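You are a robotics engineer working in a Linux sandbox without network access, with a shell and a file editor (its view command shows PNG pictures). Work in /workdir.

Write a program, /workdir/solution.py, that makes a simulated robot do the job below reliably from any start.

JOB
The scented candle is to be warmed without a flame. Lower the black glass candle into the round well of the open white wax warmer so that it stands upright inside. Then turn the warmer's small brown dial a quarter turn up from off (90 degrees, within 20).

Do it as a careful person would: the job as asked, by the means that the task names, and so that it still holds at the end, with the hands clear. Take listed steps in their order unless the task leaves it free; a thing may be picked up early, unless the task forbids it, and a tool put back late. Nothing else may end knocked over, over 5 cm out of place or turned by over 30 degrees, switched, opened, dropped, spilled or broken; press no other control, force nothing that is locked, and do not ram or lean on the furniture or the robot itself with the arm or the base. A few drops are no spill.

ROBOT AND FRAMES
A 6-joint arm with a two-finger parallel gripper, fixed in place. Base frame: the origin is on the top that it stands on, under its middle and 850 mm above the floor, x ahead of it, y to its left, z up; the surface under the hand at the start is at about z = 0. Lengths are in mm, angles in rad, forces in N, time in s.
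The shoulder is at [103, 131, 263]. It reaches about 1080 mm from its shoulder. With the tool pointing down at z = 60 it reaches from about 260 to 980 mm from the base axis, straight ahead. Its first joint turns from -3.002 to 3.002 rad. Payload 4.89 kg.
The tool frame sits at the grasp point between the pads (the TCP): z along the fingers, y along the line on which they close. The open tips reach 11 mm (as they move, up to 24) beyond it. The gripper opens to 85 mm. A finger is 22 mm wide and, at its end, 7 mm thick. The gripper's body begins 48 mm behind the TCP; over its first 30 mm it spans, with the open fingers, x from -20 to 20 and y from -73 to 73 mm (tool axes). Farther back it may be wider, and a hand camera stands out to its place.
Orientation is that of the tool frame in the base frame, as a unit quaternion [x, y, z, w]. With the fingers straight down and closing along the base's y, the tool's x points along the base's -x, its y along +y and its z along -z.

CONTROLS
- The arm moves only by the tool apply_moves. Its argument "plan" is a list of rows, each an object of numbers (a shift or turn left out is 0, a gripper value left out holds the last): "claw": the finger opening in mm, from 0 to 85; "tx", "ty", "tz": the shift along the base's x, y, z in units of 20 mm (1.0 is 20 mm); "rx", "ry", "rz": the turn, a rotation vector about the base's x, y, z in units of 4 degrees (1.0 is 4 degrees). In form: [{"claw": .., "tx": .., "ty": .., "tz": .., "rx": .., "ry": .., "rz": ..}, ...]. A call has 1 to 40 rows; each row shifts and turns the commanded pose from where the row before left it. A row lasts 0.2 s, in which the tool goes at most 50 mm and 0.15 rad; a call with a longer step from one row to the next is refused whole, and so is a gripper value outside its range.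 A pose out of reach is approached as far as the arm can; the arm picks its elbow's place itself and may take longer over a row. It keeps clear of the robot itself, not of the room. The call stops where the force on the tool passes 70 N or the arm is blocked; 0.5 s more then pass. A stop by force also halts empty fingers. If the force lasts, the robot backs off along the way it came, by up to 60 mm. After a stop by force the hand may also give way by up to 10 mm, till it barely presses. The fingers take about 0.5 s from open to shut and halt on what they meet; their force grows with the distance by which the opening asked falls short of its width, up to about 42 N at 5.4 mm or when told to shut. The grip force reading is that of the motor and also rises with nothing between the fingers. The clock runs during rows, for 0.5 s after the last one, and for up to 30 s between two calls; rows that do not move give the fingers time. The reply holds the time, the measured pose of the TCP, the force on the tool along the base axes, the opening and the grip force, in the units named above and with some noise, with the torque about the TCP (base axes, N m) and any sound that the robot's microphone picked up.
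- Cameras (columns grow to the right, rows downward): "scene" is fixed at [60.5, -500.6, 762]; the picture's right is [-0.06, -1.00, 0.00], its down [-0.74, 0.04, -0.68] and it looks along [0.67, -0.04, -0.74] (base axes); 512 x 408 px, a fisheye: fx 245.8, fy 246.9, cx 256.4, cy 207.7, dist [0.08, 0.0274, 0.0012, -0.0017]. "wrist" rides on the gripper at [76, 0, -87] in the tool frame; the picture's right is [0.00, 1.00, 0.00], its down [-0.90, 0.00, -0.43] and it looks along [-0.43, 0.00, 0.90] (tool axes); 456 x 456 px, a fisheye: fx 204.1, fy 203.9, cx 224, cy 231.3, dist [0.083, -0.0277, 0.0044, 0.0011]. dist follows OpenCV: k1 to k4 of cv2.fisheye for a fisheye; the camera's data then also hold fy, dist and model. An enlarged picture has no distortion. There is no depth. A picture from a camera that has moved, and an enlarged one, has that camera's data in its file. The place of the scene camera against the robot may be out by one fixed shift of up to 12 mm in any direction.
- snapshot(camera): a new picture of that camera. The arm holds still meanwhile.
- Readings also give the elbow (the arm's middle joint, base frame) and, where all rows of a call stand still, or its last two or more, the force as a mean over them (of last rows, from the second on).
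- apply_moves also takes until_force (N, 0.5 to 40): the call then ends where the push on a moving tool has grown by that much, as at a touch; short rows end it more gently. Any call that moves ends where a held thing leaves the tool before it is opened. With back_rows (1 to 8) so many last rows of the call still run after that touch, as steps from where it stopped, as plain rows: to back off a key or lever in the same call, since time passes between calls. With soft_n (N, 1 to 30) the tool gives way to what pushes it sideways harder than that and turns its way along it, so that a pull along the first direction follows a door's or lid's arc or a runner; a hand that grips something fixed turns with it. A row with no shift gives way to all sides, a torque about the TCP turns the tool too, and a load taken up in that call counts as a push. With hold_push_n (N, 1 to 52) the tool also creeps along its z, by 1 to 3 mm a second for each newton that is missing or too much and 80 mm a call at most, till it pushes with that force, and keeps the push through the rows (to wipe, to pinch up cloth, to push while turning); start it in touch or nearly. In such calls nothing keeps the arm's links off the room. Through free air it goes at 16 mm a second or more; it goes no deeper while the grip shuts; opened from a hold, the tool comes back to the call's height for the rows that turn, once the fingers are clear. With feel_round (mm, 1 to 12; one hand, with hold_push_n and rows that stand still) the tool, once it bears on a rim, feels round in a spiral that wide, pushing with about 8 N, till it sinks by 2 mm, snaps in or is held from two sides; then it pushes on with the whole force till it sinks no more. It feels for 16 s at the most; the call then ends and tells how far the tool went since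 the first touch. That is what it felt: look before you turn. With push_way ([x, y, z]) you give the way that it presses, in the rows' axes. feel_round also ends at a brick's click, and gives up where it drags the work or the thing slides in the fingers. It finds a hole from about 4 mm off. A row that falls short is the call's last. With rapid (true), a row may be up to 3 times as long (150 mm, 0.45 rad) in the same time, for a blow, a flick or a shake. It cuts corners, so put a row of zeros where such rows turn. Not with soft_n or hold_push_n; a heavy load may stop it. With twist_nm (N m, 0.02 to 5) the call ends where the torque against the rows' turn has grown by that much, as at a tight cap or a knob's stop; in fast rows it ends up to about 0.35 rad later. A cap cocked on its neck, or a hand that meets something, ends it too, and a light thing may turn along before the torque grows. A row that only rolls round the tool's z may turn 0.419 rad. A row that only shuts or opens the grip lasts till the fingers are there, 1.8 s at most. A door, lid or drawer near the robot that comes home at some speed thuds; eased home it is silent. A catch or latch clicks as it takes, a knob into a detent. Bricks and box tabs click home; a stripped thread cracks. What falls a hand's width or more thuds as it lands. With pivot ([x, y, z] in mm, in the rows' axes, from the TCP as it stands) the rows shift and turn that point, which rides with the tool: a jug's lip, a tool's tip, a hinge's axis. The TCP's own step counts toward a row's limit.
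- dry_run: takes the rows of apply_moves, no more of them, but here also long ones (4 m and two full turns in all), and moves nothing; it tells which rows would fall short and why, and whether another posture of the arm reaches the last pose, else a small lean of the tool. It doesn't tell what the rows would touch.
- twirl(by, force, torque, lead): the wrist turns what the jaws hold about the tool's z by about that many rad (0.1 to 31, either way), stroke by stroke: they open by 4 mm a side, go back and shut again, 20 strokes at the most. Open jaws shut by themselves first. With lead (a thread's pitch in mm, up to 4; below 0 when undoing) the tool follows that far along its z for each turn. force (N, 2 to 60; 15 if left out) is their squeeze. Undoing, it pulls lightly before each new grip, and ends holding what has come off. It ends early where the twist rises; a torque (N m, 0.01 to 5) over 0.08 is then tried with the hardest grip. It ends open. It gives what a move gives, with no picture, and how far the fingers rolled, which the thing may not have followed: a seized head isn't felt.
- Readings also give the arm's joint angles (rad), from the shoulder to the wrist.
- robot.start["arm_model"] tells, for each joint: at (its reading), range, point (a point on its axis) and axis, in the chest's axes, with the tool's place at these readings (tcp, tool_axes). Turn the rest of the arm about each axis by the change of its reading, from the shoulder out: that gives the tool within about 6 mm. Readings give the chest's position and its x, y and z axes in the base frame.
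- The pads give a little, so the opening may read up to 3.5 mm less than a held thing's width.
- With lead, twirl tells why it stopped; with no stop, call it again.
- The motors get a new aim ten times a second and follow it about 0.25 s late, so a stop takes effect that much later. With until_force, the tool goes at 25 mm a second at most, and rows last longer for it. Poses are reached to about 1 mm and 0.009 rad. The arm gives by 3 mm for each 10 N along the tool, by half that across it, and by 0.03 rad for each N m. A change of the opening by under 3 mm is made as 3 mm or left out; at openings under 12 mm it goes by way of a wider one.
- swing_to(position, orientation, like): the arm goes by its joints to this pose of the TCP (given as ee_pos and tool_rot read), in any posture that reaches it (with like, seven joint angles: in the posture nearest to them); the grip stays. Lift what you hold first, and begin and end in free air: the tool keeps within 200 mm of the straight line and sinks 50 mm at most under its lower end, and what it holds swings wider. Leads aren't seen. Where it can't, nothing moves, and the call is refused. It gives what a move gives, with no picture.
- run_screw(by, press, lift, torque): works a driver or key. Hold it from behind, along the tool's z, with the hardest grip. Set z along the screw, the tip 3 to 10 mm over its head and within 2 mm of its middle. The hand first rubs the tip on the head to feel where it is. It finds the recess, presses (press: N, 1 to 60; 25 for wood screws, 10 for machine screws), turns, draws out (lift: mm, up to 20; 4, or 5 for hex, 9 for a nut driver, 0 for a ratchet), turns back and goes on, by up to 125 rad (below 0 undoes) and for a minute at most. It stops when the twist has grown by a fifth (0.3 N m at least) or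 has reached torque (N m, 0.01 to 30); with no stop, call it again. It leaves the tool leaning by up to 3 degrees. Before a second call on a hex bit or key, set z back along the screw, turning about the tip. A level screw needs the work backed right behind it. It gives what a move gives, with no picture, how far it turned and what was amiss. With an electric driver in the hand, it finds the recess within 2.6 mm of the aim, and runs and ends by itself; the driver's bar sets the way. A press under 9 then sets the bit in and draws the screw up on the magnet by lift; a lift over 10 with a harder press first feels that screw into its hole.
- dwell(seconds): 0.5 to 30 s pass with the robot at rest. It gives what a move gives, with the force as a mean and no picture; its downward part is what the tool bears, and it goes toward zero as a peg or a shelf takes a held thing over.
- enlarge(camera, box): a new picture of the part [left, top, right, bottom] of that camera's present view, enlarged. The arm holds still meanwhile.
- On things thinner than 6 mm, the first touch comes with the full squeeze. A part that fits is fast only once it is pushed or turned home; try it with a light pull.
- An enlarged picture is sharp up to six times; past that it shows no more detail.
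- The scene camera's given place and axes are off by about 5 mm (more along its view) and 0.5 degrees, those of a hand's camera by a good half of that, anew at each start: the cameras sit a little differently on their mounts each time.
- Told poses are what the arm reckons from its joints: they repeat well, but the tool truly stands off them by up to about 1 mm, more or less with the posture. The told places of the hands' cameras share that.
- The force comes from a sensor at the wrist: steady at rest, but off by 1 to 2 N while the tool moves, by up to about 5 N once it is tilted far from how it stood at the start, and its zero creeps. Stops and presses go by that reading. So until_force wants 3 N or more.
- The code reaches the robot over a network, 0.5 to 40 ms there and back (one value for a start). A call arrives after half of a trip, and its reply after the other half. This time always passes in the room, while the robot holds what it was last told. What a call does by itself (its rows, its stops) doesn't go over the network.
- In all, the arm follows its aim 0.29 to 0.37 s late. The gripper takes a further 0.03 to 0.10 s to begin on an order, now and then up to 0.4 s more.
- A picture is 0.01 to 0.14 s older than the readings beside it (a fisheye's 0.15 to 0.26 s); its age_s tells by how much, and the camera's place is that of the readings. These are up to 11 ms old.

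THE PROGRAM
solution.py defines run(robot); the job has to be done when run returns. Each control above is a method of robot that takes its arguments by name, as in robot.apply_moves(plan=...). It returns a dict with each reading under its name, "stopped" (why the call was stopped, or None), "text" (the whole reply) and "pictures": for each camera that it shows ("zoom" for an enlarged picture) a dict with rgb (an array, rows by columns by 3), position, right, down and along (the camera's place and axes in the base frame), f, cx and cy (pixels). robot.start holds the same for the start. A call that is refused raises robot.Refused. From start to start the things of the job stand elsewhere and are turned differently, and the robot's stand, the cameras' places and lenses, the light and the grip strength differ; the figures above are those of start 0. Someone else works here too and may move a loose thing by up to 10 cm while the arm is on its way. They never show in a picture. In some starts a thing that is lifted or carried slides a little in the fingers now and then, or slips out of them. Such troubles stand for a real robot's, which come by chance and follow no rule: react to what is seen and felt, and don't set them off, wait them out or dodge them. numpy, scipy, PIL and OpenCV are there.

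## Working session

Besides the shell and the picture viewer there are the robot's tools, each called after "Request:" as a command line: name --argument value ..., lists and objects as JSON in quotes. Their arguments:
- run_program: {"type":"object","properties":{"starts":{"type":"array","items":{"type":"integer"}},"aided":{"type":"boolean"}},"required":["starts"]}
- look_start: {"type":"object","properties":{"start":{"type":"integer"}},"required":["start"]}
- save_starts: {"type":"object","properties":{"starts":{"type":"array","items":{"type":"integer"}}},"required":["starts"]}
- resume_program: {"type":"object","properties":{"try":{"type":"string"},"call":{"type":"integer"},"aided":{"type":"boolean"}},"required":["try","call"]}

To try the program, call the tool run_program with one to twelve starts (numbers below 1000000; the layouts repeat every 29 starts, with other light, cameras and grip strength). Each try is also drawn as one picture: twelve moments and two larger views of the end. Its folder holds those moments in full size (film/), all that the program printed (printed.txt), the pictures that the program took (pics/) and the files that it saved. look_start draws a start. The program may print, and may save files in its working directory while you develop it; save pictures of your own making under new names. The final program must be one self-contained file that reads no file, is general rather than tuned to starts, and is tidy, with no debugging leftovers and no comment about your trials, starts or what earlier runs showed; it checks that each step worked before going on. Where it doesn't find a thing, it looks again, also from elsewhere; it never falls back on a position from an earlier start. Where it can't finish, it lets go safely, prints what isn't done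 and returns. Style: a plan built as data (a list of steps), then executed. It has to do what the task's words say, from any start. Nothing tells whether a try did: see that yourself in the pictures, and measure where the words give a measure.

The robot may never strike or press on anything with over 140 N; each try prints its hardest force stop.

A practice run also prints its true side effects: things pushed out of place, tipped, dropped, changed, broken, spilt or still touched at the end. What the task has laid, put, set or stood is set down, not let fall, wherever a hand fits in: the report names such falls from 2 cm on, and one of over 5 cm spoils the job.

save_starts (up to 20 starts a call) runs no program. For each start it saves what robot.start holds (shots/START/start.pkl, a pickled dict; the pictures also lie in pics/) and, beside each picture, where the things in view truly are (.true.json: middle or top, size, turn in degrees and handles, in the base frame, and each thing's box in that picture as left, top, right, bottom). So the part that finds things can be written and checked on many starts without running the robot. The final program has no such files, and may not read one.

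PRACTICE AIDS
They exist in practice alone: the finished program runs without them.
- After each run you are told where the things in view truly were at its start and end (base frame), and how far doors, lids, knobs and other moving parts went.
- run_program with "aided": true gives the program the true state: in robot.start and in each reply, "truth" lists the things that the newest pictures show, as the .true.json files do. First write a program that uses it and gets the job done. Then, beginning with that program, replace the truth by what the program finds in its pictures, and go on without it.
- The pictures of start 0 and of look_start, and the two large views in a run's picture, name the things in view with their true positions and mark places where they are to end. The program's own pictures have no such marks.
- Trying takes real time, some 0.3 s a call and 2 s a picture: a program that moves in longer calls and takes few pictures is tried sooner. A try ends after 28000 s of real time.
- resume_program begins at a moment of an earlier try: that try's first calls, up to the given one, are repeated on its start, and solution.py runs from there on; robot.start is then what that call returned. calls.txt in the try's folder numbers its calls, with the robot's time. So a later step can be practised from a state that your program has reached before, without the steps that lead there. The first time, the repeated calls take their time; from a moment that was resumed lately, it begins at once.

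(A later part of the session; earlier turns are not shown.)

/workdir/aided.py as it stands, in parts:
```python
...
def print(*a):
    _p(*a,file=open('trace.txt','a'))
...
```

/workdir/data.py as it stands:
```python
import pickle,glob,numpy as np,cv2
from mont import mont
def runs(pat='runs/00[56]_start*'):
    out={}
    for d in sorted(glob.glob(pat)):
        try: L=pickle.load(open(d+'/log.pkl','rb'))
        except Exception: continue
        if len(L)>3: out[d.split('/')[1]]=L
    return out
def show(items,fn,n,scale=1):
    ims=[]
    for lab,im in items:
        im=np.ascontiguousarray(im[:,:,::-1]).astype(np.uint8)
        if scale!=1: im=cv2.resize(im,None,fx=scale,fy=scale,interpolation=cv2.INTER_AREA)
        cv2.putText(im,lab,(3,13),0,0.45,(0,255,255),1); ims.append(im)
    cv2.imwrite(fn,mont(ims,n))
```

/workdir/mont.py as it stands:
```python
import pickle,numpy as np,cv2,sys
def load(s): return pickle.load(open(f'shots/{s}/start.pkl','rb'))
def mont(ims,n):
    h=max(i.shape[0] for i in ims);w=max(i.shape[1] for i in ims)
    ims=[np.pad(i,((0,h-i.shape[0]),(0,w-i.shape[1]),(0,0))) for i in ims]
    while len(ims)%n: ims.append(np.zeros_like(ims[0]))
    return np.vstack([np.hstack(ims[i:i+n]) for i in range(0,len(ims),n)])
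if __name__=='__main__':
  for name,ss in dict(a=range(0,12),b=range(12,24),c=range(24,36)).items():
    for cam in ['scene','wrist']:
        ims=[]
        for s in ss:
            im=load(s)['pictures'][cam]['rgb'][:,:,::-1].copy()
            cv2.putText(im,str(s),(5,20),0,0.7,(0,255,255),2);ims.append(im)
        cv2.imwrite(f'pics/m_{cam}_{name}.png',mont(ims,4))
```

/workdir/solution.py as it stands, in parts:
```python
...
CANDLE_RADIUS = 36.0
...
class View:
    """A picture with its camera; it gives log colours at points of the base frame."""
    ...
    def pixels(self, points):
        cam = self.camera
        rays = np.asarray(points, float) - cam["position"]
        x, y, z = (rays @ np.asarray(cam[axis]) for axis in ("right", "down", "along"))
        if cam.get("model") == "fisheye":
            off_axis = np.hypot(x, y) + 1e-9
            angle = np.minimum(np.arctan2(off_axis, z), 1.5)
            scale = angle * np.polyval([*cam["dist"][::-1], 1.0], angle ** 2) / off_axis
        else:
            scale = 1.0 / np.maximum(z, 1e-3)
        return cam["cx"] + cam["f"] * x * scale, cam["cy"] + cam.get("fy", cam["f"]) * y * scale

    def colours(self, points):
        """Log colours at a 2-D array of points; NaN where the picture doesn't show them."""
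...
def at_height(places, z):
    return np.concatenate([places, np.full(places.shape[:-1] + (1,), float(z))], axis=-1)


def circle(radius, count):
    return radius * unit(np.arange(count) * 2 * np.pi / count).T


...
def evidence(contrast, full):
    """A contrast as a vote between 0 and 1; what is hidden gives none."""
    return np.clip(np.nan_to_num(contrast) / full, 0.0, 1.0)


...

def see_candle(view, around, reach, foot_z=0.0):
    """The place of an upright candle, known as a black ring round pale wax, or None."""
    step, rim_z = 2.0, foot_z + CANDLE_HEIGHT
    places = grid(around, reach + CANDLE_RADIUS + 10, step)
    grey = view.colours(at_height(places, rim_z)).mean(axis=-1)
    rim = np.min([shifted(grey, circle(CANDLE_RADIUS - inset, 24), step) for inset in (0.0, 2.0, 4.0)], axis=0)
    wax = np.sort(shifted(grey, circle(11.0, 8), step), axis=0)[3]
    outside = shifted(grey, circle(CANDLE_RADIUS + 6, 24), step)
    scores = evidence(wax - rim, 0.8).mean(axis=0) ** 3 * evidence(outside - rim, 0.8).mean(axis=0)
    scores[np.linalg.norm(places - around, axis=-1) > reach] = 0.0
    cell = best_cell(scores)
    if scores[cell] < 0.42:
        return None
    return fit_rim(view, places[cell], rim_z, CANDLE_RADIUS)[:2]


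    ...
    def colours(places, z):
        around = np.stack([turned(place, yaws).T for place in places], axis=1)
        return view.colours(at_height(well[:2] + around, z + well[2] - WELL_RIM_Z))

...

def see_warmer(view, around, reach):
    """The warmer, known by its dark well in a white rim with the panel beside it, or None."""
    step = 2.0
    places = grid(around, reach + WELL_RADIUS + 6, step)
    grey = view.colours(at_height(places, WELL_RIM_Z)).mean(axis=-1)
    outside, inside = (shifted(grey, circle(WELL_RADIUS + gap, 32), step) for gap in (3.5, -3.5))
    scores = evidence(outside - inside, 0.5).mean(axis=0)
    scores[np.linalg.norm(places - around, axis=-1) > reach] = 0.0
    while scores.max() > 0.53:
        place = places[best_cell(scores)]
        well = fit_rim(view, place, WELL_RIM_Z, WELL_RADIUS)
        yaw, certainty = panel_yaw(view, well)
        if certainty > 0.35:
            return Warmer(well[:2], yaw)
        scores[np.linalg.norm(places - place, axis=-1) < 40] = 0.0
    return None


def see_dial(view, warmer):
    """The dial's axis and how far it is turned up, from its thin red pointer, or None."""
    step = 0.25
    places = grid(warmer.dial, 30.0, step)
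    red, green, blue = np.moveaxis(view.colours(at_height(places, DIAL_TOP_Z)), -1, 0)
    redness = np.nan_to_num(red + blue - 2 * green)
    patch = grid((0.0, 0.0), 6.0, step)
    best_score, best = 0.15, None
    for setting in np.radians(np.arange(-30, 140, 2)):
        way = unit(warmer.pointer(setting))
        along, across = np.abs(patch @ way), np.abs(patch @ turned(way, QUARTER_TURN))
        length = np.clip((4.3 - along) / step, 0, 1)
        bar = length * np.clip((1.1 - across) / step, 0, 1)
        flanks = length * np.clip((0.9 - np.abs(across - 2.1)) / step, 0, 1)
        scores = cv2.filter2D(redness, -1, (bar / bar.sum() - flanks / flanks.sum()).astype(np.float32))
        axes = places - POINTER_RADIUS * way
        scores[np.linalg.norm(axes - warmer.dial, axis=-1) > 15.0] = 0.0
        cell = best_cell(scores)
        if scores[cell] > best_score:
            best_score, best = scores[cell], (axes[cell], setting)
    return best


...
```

```bash
cd /workdir; cp solution.py v1.py; cat runs/008_start105/pics/00[2-9]_wrist.json | head -c 700; echo; cat > margins.py <<'EOF'
import sys,glob,json,re,numpy as np
from PIL import Image
src=open('solution.py').read()
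src=src.replace("    if scores[cell] < 0.42:","    LOG.append(('cand',foot_z,reach,float(scores[cell])))\n    if scores[cell] < 0.42:")
src=src.replace("        if certainty > 0.35:","        LOG.append(('warm',reach,float(scores.max()),float(certainty)))\n        if certainty > 0.35:")
src=src.replace("    return best\n","    LOG.append(('dial',float(best_score)))\n    return best\n")
G={'LOG':[],'__name__':'builtins'}; exec(src,G)
def load(fn):
    c=json.load(open(fn[:-4]+'.json')); c={k:(np.array(v) if isinstance(v,list) else v) for k,v in c.items()}; c['rgb']=np.array(Image.open(fn).convert('RGB')); return c
for d in sorted(sum((glob.glob(p) for p in sys.argv[1:]),[])):
    out=[];W=None
    fs=sorted(glob.glob(d+'/pics/*_wrist.png')+glob.glob(d+'/pics/*_zoom.png'))[1:]
    for fn in fs:
        c=load(fn); v=G['View'](c); G['LOG'].clear()
        if 'zoom' in fn:
            G['see_dial'](v,W); out.append('D%.2f'%G['LOG'][-1][1]); continue
        z=c['position'][2]-87; a=c['along'][:2]/np.linalg.norm(c['along'][:2]); tcp=c['position'][:2]+76*a
        if z<110: G['see_candle'](v,tcp,130); out.append('c%.2f'%G['LOG'][-1][3])
        elif 190<z<210:
            w=G['see_warmer'](v,tcp,130); out.append('w%.2f/%.2f'%G['LOG'][-1][2:] if G['LOG'] else 'w-'); 
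            if w is not None and not any(o[0]=='i' for o in out): W=w
            G['see_candle'](v,tcp,18,60); out.append('i%.2f'%G['LOG'][-1][3])
        elif z>250:
            w=G['see_warmer'](v,tcp,350)
            if w is not None: out.append('W%.2f/%.2f'%G['LOG'][-1][2:])
            p=G['see_candle'](v,tcp,350)
            if p is not None and np.linalg.norm(p-tcp)<12: out.append('C%.2f'%G['LOG'][-1][3])
    print(d[9:],' '.join(out).replace('0.','.'))
EOF
python margins.py 'runs/00[78]_*'
```

```text
{"position": [423.0, 89.7, 352.1], "right": [0.0015, 1.0, -0.0023], "down": [0.9029, -0.0004, 0.4299], "along": [0.4299, -0.0026, -0.9029], "f": 204.1, "cx": 224.0, "cy": 231.3, "fy": 203.9, "dist": [0.083, -0.0277, 0.0044, 0.0011], "model": "fisheye", "age_s": 0.223}{"position": [596.2, -309.1, 351.9], "right": [-0.7023, 0.7119, -0.0016], "down": [0.6418, 0.634, 0.4314], "along": [0.3082, 0.3019, -0.9022], "f": 204.1, "cx": 224.0, "cy": 231.3, "fy": 203.9, "dist": [0.083, -0.0277, 0.0044, 0.0011], "model": "fisheye", "age_s": 0.209}{"position": [609.5, -161.1, 351.8], "right": [-0.702, 0.7122, -0.002], "down": [0.6418, 0.634, 0.4315], "along": [0.3086, 0.3017, -0.9021], "f": 204.1, "cx": 22
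start100 W.67/.74 W.86/.96 W.86/.96 W1.00/.96 C.92 c.19 C.90 c1.00 c1.00 W.85/.98 w.85/.94 i.06 w1.00/.91 i.72 D.88 D1.01 D.93
start101 W.92/1.00 W.90/.94 W.91/.95 W1.00/.96 C.96 c.23 C.89 c.87 c.84 W.94/.95 w.84/.93 i.07 w1.00/.92 i.73 D1.05 D1.05 D1.00
start102 W.99/.96 W.86/.97 W.86/.97 W.98/.93 C.90 c.98 c.97 W.98/.94 W.85/.95 W.85/.95 W.98/.95 C.87 c.97 c.97 W.90/.96 w.83/.89 i.05 w1.00/.86 i.65 D.87 D.94 D.91
start103 W1.00/.91 W.92/.95 W.91/.98 W.99/.94 W.80/.93 C.94 c.99 c1.00 W.93/.94 w.82/.88 i.04 w.97/.86 i.77 D.92 D1.00 D.98
start104 W1.00/.91 W.90/.94 W.90/.94 C.74 c.88 c.87 W.62/.98 w.76/.81 i.04 w.87/.82 i.74 D.89 D.96 D.87
start105 W.53/.36 W.96/.98 W.93/.96 W.92/.96 W.97/.95 C.94 c.85 C.98 c1.00 c1.00 W.81/.95 w.75/.91 i.05 w.82/.90 i.81 D.88 D1.10 D1.01
start106 W1.00/.95 W.86/.89 W.89/.89 C.79 c.86 c.84 W.86/.92 w.71/.78 i.02 w.98/.74 i.67 D.58 D.97 D.40
start107 W.99/.82 W.88/.94 W.89/.95 W1.00/.88 C.93 c.94 c.96 W.94/.94 w.71/.93 i.04 w.99/.87 i.71 D.95 D.98 D.93
start108 W.91/.98 W.90/.89 W.90/.88 W.67/.81 C.95 c.95 c.95 W.79/.86 w.58/.80 i.12 w.84/.85 i.70 D.40 D.96 D.27
start109 W1.00/.96 W.92/.89 W.92/.91 C.92 c1.00 c1.00 W.99/.97 W.92/.94 W.92/.91 C.95 c1.00 c.98 W.89/.88 w.68/.81 i.03 w.82/.74 i.70 D.53 D.97 D.37
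start110 W.79/.99 W.93/.89 W.94/.87 W.76/1.00 C.97 c1.00 c1.00 W.91/.89 w.66/.84 i.13 w.87/.83 i.71 D.48 D.97 D.30
start111 W.98/.94 W.91/.93 W.91/.94 W1.00/.96 C.98 c.97 c.99 W.98/.95 w.83/.85 i.07 w.91/.89 i.77 D.87 D1.02 D.97
start112 W.67/.99 W.88/.94 W.88/.94 W.73/.88 C.99 c.99 c1.00 W.88/.94 w.85/.93 i.09 w.86/.91 i.77 D.89 D1.08 D1.02
start113 W1.00/.94 W.89/.90 W.89/.89 W1.00/.94 C.90 c.92 c.93 W.84/.84 w.61/.91 i.04 w.92/.82 i.68 D.41 D.93 D.30
start114 W.68/.97 W.97/.94 W.97/.93 W1.00/1.00 C.95 c1.00 c1.00 W.86/.92 w.78/.91 i.06 w.81/.79 i.67 D.64 D1.00 D.52
```

Request:
run_program --starts '[7,14,19]'

```text
start 7: the program ran to its end; ended at 332 s after 184 calls; force stops 0; side effects: none; picture: runs/009_start7/film.png
truly, at the start (base frame, mm): scented candle middle [217.0, -255.0, 39.0], turned 162.0 degrees; wax warmer dial middle [718.0, -227.0, 61.0], turned to 0.0 degrees (shut 0.0, open 180.0); uv steriliser lid middle [402.0, 204.0, 64.0], turned to -0.0 degrees (shut 0.0, open 105.0); uv steriliser start button middle [410.0, 85.0, 43.0], slid to -0.0 (shut 0.0, open 4.0); uv steriliser middle [388.0, 190.0, 29.0], turned -45.0 degrees; nail lamp thirty second button middle [544.0, 11.0, 98.0], slid to -0.0 (shut 0.0, open 4.0); uv steriliser plug middle [607.0, 267.0, 150.0], turned -45.0 degrees; pocket comb middle [315.0, 60.0, 7.0], turned -45.0 degrees; ultrasonic cleaner start button middle [194.0, 304.0, 78.0], slid to -0.0 (shut 0.0, open 4.0); tweezers middle [255.0, 57.0, 8.0], turned -45.0 degrees; grooming tray middle [283.0, 28.0, 6.0], turned -45.0 degrees; tongue scraper middle [255.0, -3.0, 7.0], turned -45.0 degrees; nail lamp middle [583.0, 11.0, 48.0], turned -45.0 degrees; spectacles middle [163.0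, 198.0, 13.0], turned -45.0 degrees; ultrasonic cleaner lid middle [201.0, 399.0, 114.0], turned to -0.0 degrees (shut 0.0, open 105.0); nail polish bottle middle [364.0, -81.0, 38.0], turned -45.0 degrees
truly, at the end (base frame, mm): scented candle middle [770.0, -137.0, 99.0], turned 142.0 degrees; wax warmer dial middle [718.0, -228.0, 61.0], turned to 90.1 degrees (shut 0.0, open 180.0); brush soap bottle pump middle [670.0, -383.0, 171.0], slid to -0.0 (shut 0.0, open 13.0); wax warmer lid middle [822.0, -83.0, 172.0], turned to 88.0 degrees (shut 0.0, open 88.0); make-up brush middle [755.0, -405.0, 82.0], turned -45.0 degrees; wax warmer middle [750.0, -156.0, 49.0], turned -45.0 degrees; make-up brush middle [795.0, -393.0, 82.0], turned -45.0 degrees; brush soap bottle middle [675.0, -378.0, 73.0], turned -45.0 degrees; make-up brush middle [784.0, -433.0, 82.0], turned -45.0 degrees; soaking cup middle [622.0, -339.0, 35.0], turned -45.0 degrees; nail lamp sixty second button middle [583.0, -29.0, 98.0], slid to -0.0 (shut 0.0, open 4.0); wax warmer plug middle [946.0, -72.0, 150.0], turned -45.0 degrees; brush pot middle [778.0, -410.0, 43.0], turned -45.0 degrees; mouth guard middle [559.0, -240.0, 10.0], turned -45.0 degrees; brush washer start button middle [880.0, -339.0, 37.0], slid to -0.0 (shut 0.0, open 4.0); brush washer middle [897.0, -291.0, 63.0], turned -45.0 degrees
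truly, parts that move: wax warmer dial turns from 0 (shut) to 180 (open) degrees: 0 at the start, 0 to 90.1 on the way, 90.1 at the end; uv steriliser lid turns from 0 (shut) to 105 (open) degrees: -0 at the start, -0 to -0 on the way, -0 at the end; uv steriliser start button slides from 0 (shut) to 4 (open) mm: -0 at the start, -0 to -0 on the way, -0 at the end; nail lamp thirty second button slides from 0 (shut) to 4 (open) mm: -0 at the start, -0 to -0 on the way, -0 at the end; ultrasonic cleaner start button slides from 0 (shut) to 4 (open) mm: -0 at the start, -0 to -0 on the way, -0 at the end; ultrasonic cleaner lid turns from 0 (shut) to 105 (open) degrees: -0 at the start, -0 to -0 on the way, -0 at the end; brush soap bottle pump slides from 0 (shut) to 13 (open) mm: -0 at the start, -0 to -0 on the way, -0 at the end; wax warmer lid turns from 0 (shut) to 88 (open) degrees: 88 at the start, 88 to 88 on the way, 88 at the end
Could not carry the candle over the well: the candle has slipped out of the fingers.
Could not carry the candle over the well: the candle has slipped out of the fingers.
Could not stand the candle in the well: the candle has not come down on the floor of the well.
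Could not see the candle upright in the well: the candle is not seen standing in the well.
Could not carry the candle over the well: the candle has slipped out of the fingers.
Done: the candle stands in the well and the dial is seen at 90 degrees.

start 14: the program ran to its end; ended at 98 s after 55 calls; force stops 0; side effects: none; picture: runs/009_start14/film.png
truly, at the start (base frame, mm): scented candle middle [308.0, -270.0, 39.0], turned 132.0 degrees; wax pot top [726.0, -126.0, 60.0], turned -29.0 degrees; wax warmer dial middle [700.0, -230.0, 61.0], turned to 0.0 degrees (shut 0.0, open 180.0); brush soap bottle pump middle [635.0, -348.0, 171.0], slid to -0.0 (shut 0.0, open 13.0); brush soap bottle middle [640.0, -343.0, 73.0], turned -45.0 degrees; make-up brush middle [720.0, -369.0, 82.0], turned -45.0 degrees; soaking cup middle [587.0, -304.0, 35.0], turned -45.0 degrees; make-up brush middle [749.0, -398.0, 82.0], turned -45.0 degrees; make-up brush middle [759.0, -358.0, 82.0], turned -45.0 degrees; rinsing cup middle [619.0, -392.0, 30.0], turned -45.0 degrees; cleaning tablet middle [504.0, -266.0, 7.0], turned -45.0 degrees; cleaning tablet middle [483.0, -245.0, 7.0], turned -45.0 degrees; cleaning tablet middle [462.0, -224.0, 7.0], turned -45.0 degrees; nail polish bottle middle [449.0, -166.0, 38.0], turned -25.0 degrees; mouth guard middle [523.0, -205.0, 10.0], turned -45.0 degrees; mouth guard dish middle [506.0, -223.0, 6.0], turned -45.0 degrees
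truly, at the end (base frame, mm): scented candle middle [729.0, -129.0, 99.0], turned 168.0 degrees; wax pot top [726.0, -127.0, 60.0], turned -29.0 degrees; wax warmer dial middle [701.0, -231.0, 61.0], turned to 90.3 degrees (shut 0.0, open 180.0); brush soap bottle pump middle [635.0, -348.0, 171.0], slid to -0.0 (shut 0.0, open 13.0); wax warmer lid middle [762.0, -63.0, 172.0], turned to 88.0 degrees (shut 0.0, open 88.0); make-up brush middle [720.0, -369.0, 82.0], turned -45.0 degrees; make-up brush middle [759.0, -358.0, 82.0], turned -45.0 degrees; brush soap bottle middle [640.0, -343.0, 73.0], turned -45.0 degrees; make-up brush middle [749.0, -398.0, 82.0], turned -45.0 degrees; wax warmer middle [712.0, -153.0, 49.0], turned -29.0 degrees; soaking cup middle [587.0, -304.0, 35.0], turned -45.0 degrees; brush pot middle [743.0, -374.0, 43.0], turned -45.0 degrees; brush washer start button middle [845.0, -303.0, 37.0], slid to -0.0 (shut 0.0, open 4.0); brush washer middle [862.0, -255.0, 63.0], turned -45.0 degrees; rinsing cup middle [619.0, -392.0, 30.0], turned -45.0 degrees; wax warmer plug middle [911.0, -36.0, 150.0], turned -45.0 degrees
truly, parts that move: wax warmer dial turns from 0 (shut) to 180 (open) degrees: 0 at the start, 0 to 90.3 on the way, 90.3 at the end; brush soap bottle pump slides from 0 (shut) to 13 (open) mm: -0 at the start, -0 to -0 on the way, -0 at the end; wax warmer lid turns from 0 (shut) to 88 (open) degrees: 88 at the start, 88 to 88 on the way, 88 at the end; nail lamp sixty second button slides from 0 (shut) to 4 (open) mm: -0 at the start, -0 to -0 on the way, -0 at the end; nail lamp thirty second button slides from 0 (shut) to 4 (open) mm: -0 at the start, -0 to -0 on the way, -0 at the end; brush washer start button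 slides from 0 (shut) to 4 (open) mm: -0 at the start, -0 to -0 on the way, -0 at the end
Done: the candle stands in the well and the dial is seen at 90 degrees.

start 19: the program ran to its end; ended at 93 s after 51 calls; force stops 0; side effects: none; picture: runs/009_start19/film.png
truly, at the start (base frame, mm): scented candle middle [419.0, -308.0, 39.0], turned 140.0 degrees; wax pot top [745.0, -195.0, 60.0], turned -118.0 degrees; wax warmer dial middle [641.0, -171.0, 61.0], turned to 0.0 degrees (shut 0.0, open 180.0); brush soap bottle pump middle [670.0, -383.0, 171.0], slid to -0.0 (shut 0.0, open 13.0); brush soap bottle middle [675.0, -378.0, 73.0], turned -45.0 degrees; cleaning tablet middle [540.0, -302.0, 7.0], turned -45.0 degrees; cleaning tablet middle [518.0, -281.0, 7.0], turned -45.0 degrees; cleaning tablet middle [497.0, -260.0, 7.0], turned -45.0 degrees; soaking cup middle [622.0, -339.0, 35.0], turned -45.0 degrees; nail polish bottle middle [484.0, -202.0, 38.0], turned -25.0 degrees; mouth guard dish middle [541.0, -258.0, 6.0], turned -45.0 degrees; rinsing cup middle [654.0, -428.0, 30.0], turned -45.0 degrees; nail polish bottle middle [460.0, -177.0, 38.0], turned -35.0 degrees; mouth guard middle [559.0, -240.0, 10.0], turned -45.0 degrees; make-up brush middle [755.0, -405.0, 82.0], turned -45.0 degrees; nail polish bottle middle [435.0, -152.0, 38.0], turned -45.0 degrees
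truly, at the end (base frame, mm): scented candle middle [744.0, -195.0, 99.0], turned 87.0 degrees; wax pot top [745.0, -195.0, 60.0], turned -118.0 degrees; wax warmer dial middle [641.0, -171.0, 61.0], turned to 90.8 degrees (shut 0.0, open 180.0); wax warmer lid middle [809.0, -229.0, 172.0], turned to 87.3 degrees (shut 0.0, open 88.0); nail lamp sixty second button middle [583.0, -29.0, 98.0], slid to -0.0 (shut 0.0, open 4.0); brush soap bottle pump middle [670.0, -383.0, 171.0], slid to -0.0 (shut 0.0, open 13.0); wax warmer middle [718.0, -181.0, 49.0], turned -118.0 degrees; nail lamp thirty second button middle [544.0, 11.0, 98.0], slid to -0.0 (shut 0.0, open 4.0); mouth guard middle [559.0, -240.0, 10.0], turned -45.0 degrees; nail lamp middle [583.0, 11.0, 48.0], turned -45.0 degrees; nail tip stand middle [509.0, -127.0, 17.0], turned -45.0 degrees; nail polish bottle middle [484.0, -202.0, 38.0], turned -25.0 degrees; brush soap bottle middle [675.0, -378.0, 73.0], turned -45.0 degrees; soaking cup middle [622.0, -339.0, 35.0], turned -45.0 degrees; mouth guard dish middle [541.0, -258.0, 6.0], turned -45.0 degrees; nail polish bottle middle [460.0, -177.0, 38.0], turned -35.0 degrees
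truly, parts that move: wax warmer dial turns from 0 (shut) to 180 (open) degrees: 0 at the start, 0 to 90.8 on the way, 90.8 at the end; brush soap bottle pump slides from 0 (shut) to 13 (open) mm: -0 at the start, -0 to -0 on the way, -0 at the end; wax warmer lid turns from 0 (shut) to 88 (open) degrees: 87.3 at the start, 87.3 to 87.3 on the way, 87.3 at the end; nail lamp sixty second button slides from 0 (shut) to 4 (open) mm: -0 at the start, -0 to -0 on the way, -0 at the end; brush washer start button slides from 0 (shut) to 4 (open) mm: -0 at the start, -0 to -0 on the way, -0 at the end; nail lamp thirty second button slides from 0 (shut) to 4 (open) mm: -0 at the start, -0 to -0 on the way, -0 at the end
Done: the candle stands in the well and the dial is seen at 90 degrees.
```

```bash
cd /workdir; awk '{printf "%s:%s%s ", $1,$2,substr($4,1,1)}' runs/009_start7/calls.txt; echo; cat > pm.py <<'EOF'
import sys,glob,json,numpy as np,cv2
from mont import mont
d,out,n,sc=sys.argv[1],sys.argv[2],int(sys.argv[3]),float(sys.argv[4]); zmax=float(sys.argv[5]) if len(sys.argv)>5 else 999
ims=[]
for fn in sorted(glob.glob(d+'/pics/*_wrist.png')):
    c=json.load(open(fn[:-4]+'.json')); a=np.array(c['along'][:2]);a/=np.linalg.norm(a); t=np.array(c['position'][:2])+76*a; z=c['position'][2]-87
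    if z>zmax: continue
    im=cv2.resize(cv2.imread(fn),None,fx=sc,fy=sc,interpolation=cv2.INTER_AREA)
    cv2.putText(im,'%s %d,%d,%d h%d'%(fn.split('/')[-1][:3],*t,z,np.degrees(np.arctan2(-a[1],-a[0]))%360),(3,13),0,0.42,(0,255,255),1); ims.append(im)
cv2.imwrite(out,mont(ims,n))
EOF
python pm.py runs/009_start7 pics/s7.png 5 0.6 220
```

```text
1:1.9a 2:1.9s 3:6.3a 4:6.3s 5:9.1a 6:9.2s 7:10.8a 8:10.9s 9:13.7a 10:13.7s 11:16.8a 12:16.8s 13:19.8a 14:19.8s 15:22.1a 16:23.9a 17:30.6a 18:30.6s 19:32.3a 20:32.3s 21:34.0a 22:37.4a 23:39.0a 24:40.9a 25:41.9a 26:44.1a 27:45.6a 28:47.0a 29:47.0s 30:51.2a 31:51.2s 32:54.0a 33:54.0s 34:55.7a 35:55.7s 36:58.4a 37:58.5s 38:61.4a 39:61.4s 40:64.4a 41:64.4s 42:66.7a 43:68.5a 44:75.2a 45:75.2s 46:76.9a 47:76.9s 48:78.6a 49:82.0a 50:83.7a 51:85.6a 52:86.6a 53:88.9a 54:90.3a 55:91.7a 56:91.7s 57:95.9a 58:95.9s 59:98.7a 60:98.7s 61:100.4a 62:100.4s 63:103.1a 64:103.1s 65:106.2a 66:106.2s 67:109.2a 68:109.2s 69:111.7a 70:113.5a 71:120.0a 72:120.0s 73:121.7a 74:121.7s 75:123.3a 76:126.8a 77:128.4a 78:132.1a 79:138.5a 80:138.5s 81:141.8a 82:144.0a 83:144.0s 84:145.7a 85:149.4a 86:150.6a 87:153.4a 88:156.7a 89:163.1a 90:171.8a 91:172.9a 92:175.3a 93:176.5a 94:180.6a 95:183.0a 96:184.8a 97:184.8s 98:186.7a 99:186.7s 100:189.3a 101:189.3s 102:191.0a 103:193.4a 104:195.2a 105:195.2s 106:196.1a 107:197.9a 108:198.8a 109:200.4a 110:200.4s 111:203.0a 112:203.0s 113:206.0a 114:206.0s 115:209.0a 116:209.0s 117:211.3a 118:213.1a 119:219.7a 120:219.7s 121:221.4a 122:221.4s 123:223.1a 124:225.8a 125:227.4a 126:229.4a 127:230.5a 128:232.5a 129:233.9a 130:235.6a 131:235.6s 132:239.7a 133:239.7s 134:242.5a 135:242.5s 136:244.2a 137:244.2s 138:247.0a 139:247.0s 140:250.0a 141:250.0s 142:252.9a 143:252.9s 144:255.2a 145:257.1a 146:263.7a 147:263.7s 148:265.4a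 149:265.4s 150:267.1a 151:269.7a 152:271.6a 153:275.2a 154:281.6a 155:281.6s 156:284.9a 157:287.2a 158:287.2s 159:288.9a 160:293.7a 161:294.8a 162:295.9a 163:297.9a 164:299.5a 165:299.5s 166:301.8a 167:306.4a 168:307.7a 169:309.7a 170:309.7s 171:309.7e 172:314.9a 173:314.9s 174:314.9e 175:317.0a 176:319.6a 177:320.8a 178:325.4a 179:326.4a 180:328.1a 181:328.1s 182:328.1e 183:331.1a 184:332.3a 
```

View /workdir/pics/s7.png

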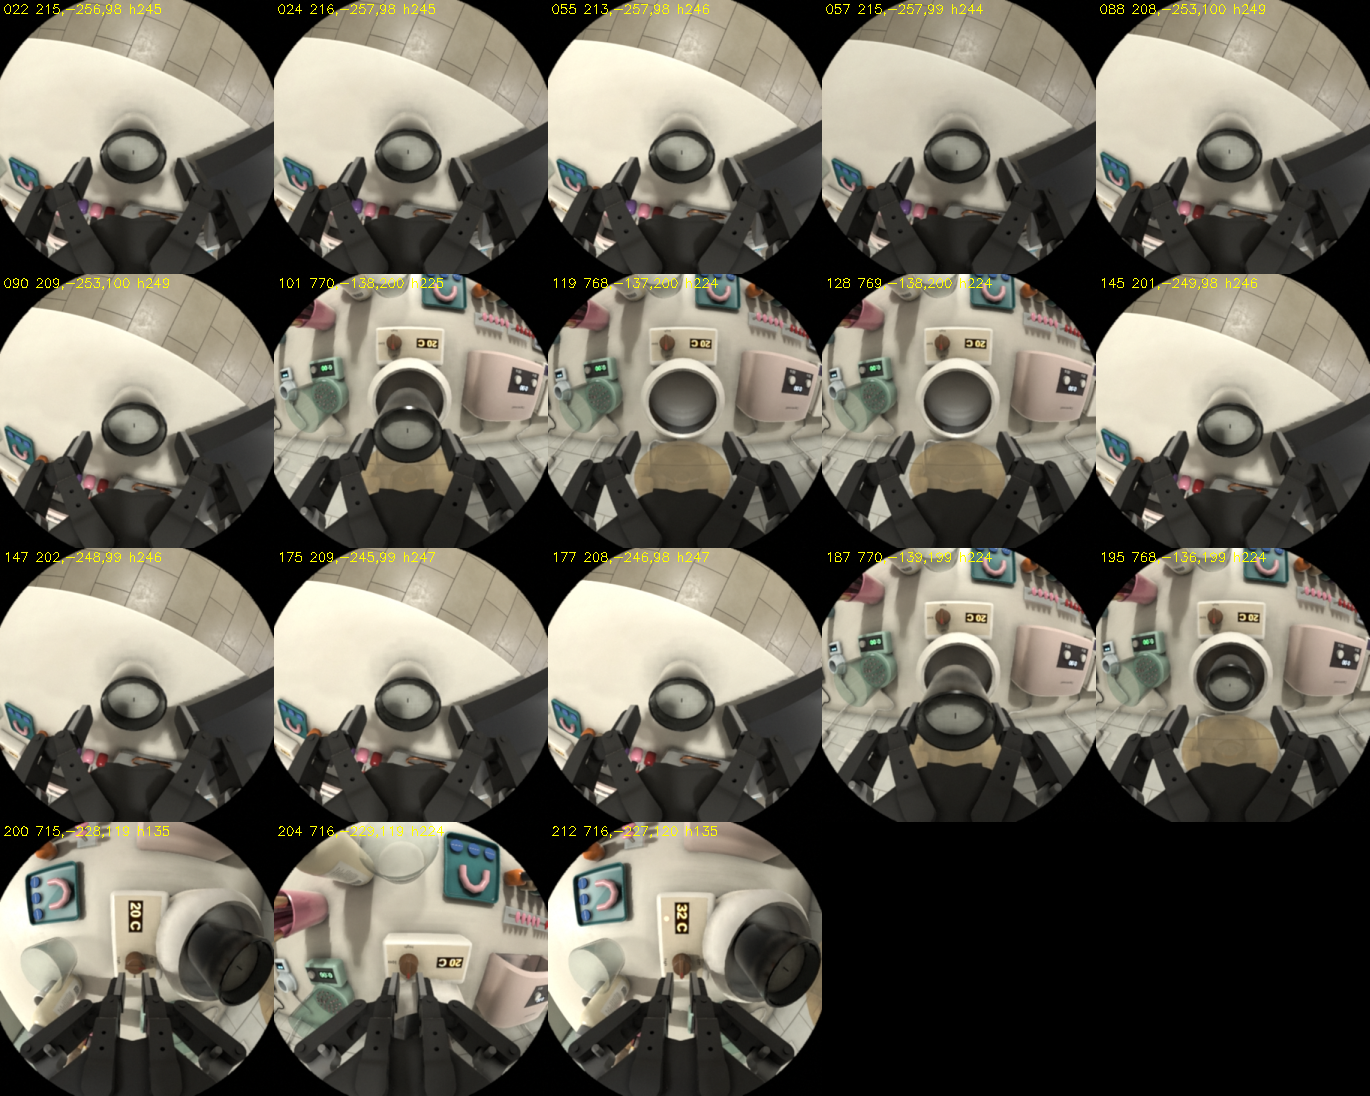

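```bash
cd /workdir; cat > ev4.py <<'EOF'
from data import *
from solution import *
import json,glob
from PIL import Image
def rim_height(view, tcp):
    heights = tcp[2] + np.arange(-30.0, 35.0)
    spokes = circle(1.0, 36)
    def grey(radius):
        return view.colours(np.stack([at_height(tcp[:2] + radius * spokes, z) for z in heights])).mean(axis=-1)
    wax=np.median(grey(11.0),axis=1,keepdims=True)
    s = evidence(wax - grey(CANDLE_RADIUS - 2), 1.5).mean(axis=1)*evidence(grey(CANDLE_RADIUS-12)-grey(CANDLE_RADIUS-2),1.5).mean(axis=1)
    return heights[s.argmax()]-tcp[2], s.max()
R=runs()
for k,L in R.items():
    o=[]
    for e in L:
        if e['tag'] in('grip','lift','Wc','nearc','over','over155'):
            tcp=np.array(e['arm']['ee_pos']); t=e['T']['scented candle']['centre'][2]+39-tcp[2]
            h,s=rim_height(View(e['pic']),tcp); o.append('%d/%d(%.2f)'%(h,t,s))
    print(k,*o)
def load(fn):
    c=json.load(open(fn[:-4]+'.json')); c={k:(np.array(v) if isinstance(v,list) else v) for k,v in c.items()}; c['rgb']=np.array(Image.open(fn).convert('RGB')); return c
for fn in sorted(glob.glob('runs/009_start7/pics/*_wrist.png')):
    n=int(fn.split('/')[-1][:3])
    if 95<n<102 or 180<n<188:
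        c=load(fn);a=c['along'][:2]/np.linalg.norm(c['along'][:2]); tcp=np.append(c['position'][:2]+76*a,c['position'][2]-87)
        print(n,rim_height(View(c),tcp))
EOF
python ev4.py
```

```text
005_start1 11/15(0.22) -8/15(0.26) -8/15(0.28) -8/15(0.26) -8/15(0.26) -8/15(0.29)
005_start15 -9/15(0.13) -9/15(0.22) -9/15(0.24) -9/15(0.22) -10/15(0.22) -10/16(0.25)
005_start17 15/14(0.35) 15/14(0.25) 15/14(0.11) -6/14(0.11) -6/14(0.11) -6/15(0.12)
005_start21 19/15(0.20) -1/15(0.23) -4/13(0.07) -5/13(0.08) -4/13(0.08) -4/13(0.08)
005_start26 -6/15(0.15) -6/15(0.25) -7/14(0.07) -7/15(0.07) -7/15(0.07) -6/15(0.08)
006_start10 -4/15(0.22) -4/16(0.22) -5/15(0.25) -5/16(0.24) -4/15(0.23) -5/15(0.24)
006_start14 11/16(0.18)
006_start19 10/15(0.26)
006_start2 3/15(0.37) 2/15(0.41) 1/15(0.16) 2/15(0.17) 2/15(0.17) 2/16(0.19)
006_start22 -11/15(0.24) -11/15(0.26) -12/15(0.12) -13/15(0.09) -12/15(0.10) -12/15(0.11)
006_start23 -1/15(0.32) -3/14(0.39) -1/15(0.24) 1/14(0.29) 1/15(0.33) 0/15(0.36)
006_start27 -1/15(0.36) 0/15(0.45) -3/15(0.24) -2/15(0.23) -2/15(0.23) -1/16(0.25)
006_start28 13/15(0.27) 11/15(0.28) -5/15(0.40) -5/15(0.39) -6/15(0.40) -6/15(0.54)
006_start3 -3/15(0.20) 12/15(0.16) -4/15(0.25) -4/15(0.24) -4/16(0.25) -4/16(0.27)
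006_start4 15/15(0.25) 15/16(0.26) -5/15(0.28) 15/15(0.27) -5/14(0.24) -5/15(0.25)
006_start7 -4/16(0.25)
006_start8 -6/15(0.35) -7/15(0.47) 11/11(0.53) 10/10(0.57) 10/10(0.61) -11/10(0.62)
98 (np.float64(-30.0), np.float32(0.21626398))
101 (np.float64(-30.0), np.float32(0.22234365))
184 (np.float64(-11.0), np.float32(0.27320552))
187 (np.float64(-11.0), np.float32(0.26762325))
```

```bash
cd /workdir; cat > ev5.py <<'EOF'
from data import *
R=runs()
from PIL import Image
it=[]
for k in ['005_start1','005_start15','005_start21','006_start22','006_start8']:
    for e in R[k]:
        if e['tag'] in('grip','lift'): it.append((k[4:]+e['tag'],e['pic']['rgb'][190:370,130:330]))
for n in (98,184): it.append((str(n),np.array(Image.open('runs/009_start7/pics/%03d_wrist.png'%n).convert('RGB'))[190:370,130:330]))
show(it,'pics/inhand.png',6,1.1)
EOF
python ev5.py
```

```text
(no output)
```

View /workdir/pics/inhand.png

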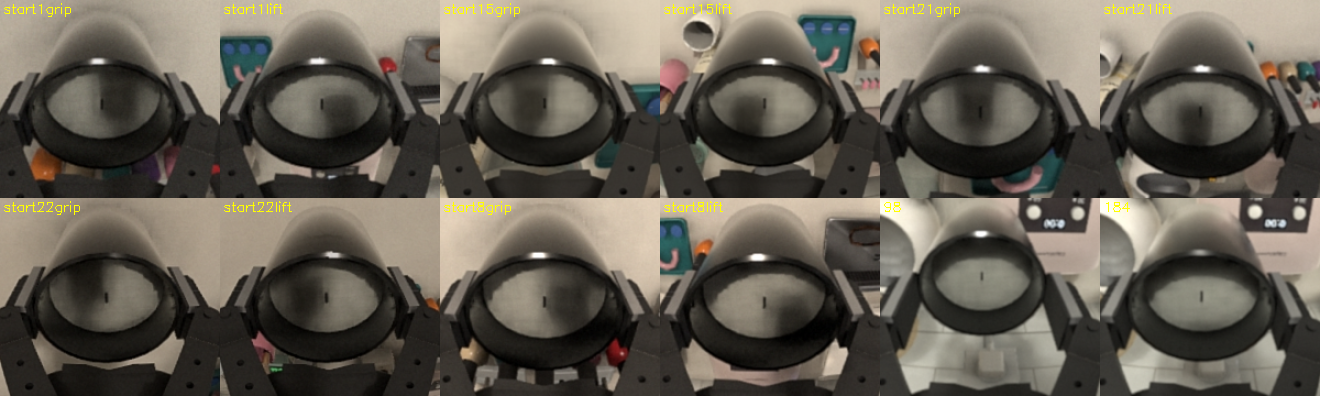

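```bash
cd /workdir; cat > ev4.py <<'EOF'
from data import *
from solution import *
import json,glob
from PIL import Image
def see_slide(before, after, top):
    """How far the held candle has slid down in the fingers during a straight lift between two views."""
    disc = at_height(np.stack([top[:2] + circle(radius, 48) for radius in np.arange(4.0, CANDLE_RADIUS, 2.0)]), top[2])
    lift = np.subtract(after.camera["position"], before.camera["position"])
    pattern = before.colours(disc).ravel()
    slides = np.arange(40.0)
    likeness = [np.corrcoef(pattern, after.colours(disc + lift - (0, 0, slide)).ravel())[0, 1] for slide in slides]
    return slides[np.argmax(likeness)], max(likeness), likeness[0]
R=runs()
for k,L in R.items():
    E={e['tag']:e for e in L}
    if 'lift' not in E: continue
    g,l=E['grip'],E['lift']
    h=lambda e:e['T']['scented candle']['centre'][2]-e['arm']['ee_pos'][2]
    print(k,np.round(see_slide(View(g['pic']),View(l['pic']),np.append(g['arm']['ee_pos'][:2],78)),2),round(h(g)-h(l),1))
def load(fn):
    c=json.load(open(fn[:-4]+'.json')); c={k:(np.array(v) if isinstance(v,list) else v) for k,v in c.items()}; c['rgb']=np.array(Image.open(fn).convert('RGB')); return c
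c=load('runs/009_start7/pics/184_wrist.png');a=c['along'][:2]/np.linalg.norm(c['along'][:2]); tcp=np.append(c['position'][:2]+76*a,c['position'][2]-87+16)
for n in(98,101,187): print(n,see_slide(View(c),View(load('runs/009_start7/pics/%03d_wrist.png'%n)),tcp))
EOF
python ev4.py
```

```text
005_start1 [1.   0.88 0.88] -0.3
005_start15 [0.   0.94 0.94] -0.1
005_start17 [0.   0.95 0.95] 0.3
005_start21 [0.   0.92 0.92] 0.3
005_start26 [0.   0.89 0.89] 0.2
006_start10 [0.   0.94 0.94] -0.6
006_start2 [0.   0.92 0.92] -0.3
006_start22 [0.   0.93 0.93] -0.4
006_start23 [0.   0.94 0.94] 0.7
006_start27 [0.   0.93 0.93] 0.3
006_start28 [0.  0.9 0.9] -0.7
006_start3 [0.   0.94 0.94] 0.1
006_start4 [0.   0.91 0.91] -0.6
006_start8 [0.   0.94 0.94] 0.4
98 (np.float64(15.0), np.float64(0.8642858183578104), np.float64(-0.13352603628048104))
101 (np.float64(15.0), np.float64(0.8713393062098272), np.float64(-0.10641425429175631))
187 (np.float64(0.0), np.float64(0.9824661529521612), np.float64(0.9824661529521612))
```

```bash
cd /workdir; python - <<'EOF'
import glob,cv2
from mont import mont
ims=[]
for s in (108,113):
    for fn in sorted(glob.glob(f'runs/008_start{s}/pics/*_zoom.png')): ims.append(cv2.resize(cv2.imread(fn),(220,220),interpolation=cv2.INTER_AREA))
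cv2.imwrite('pics/glare.png',mont(ims,6))
EOF
```

```text
(no output)
```

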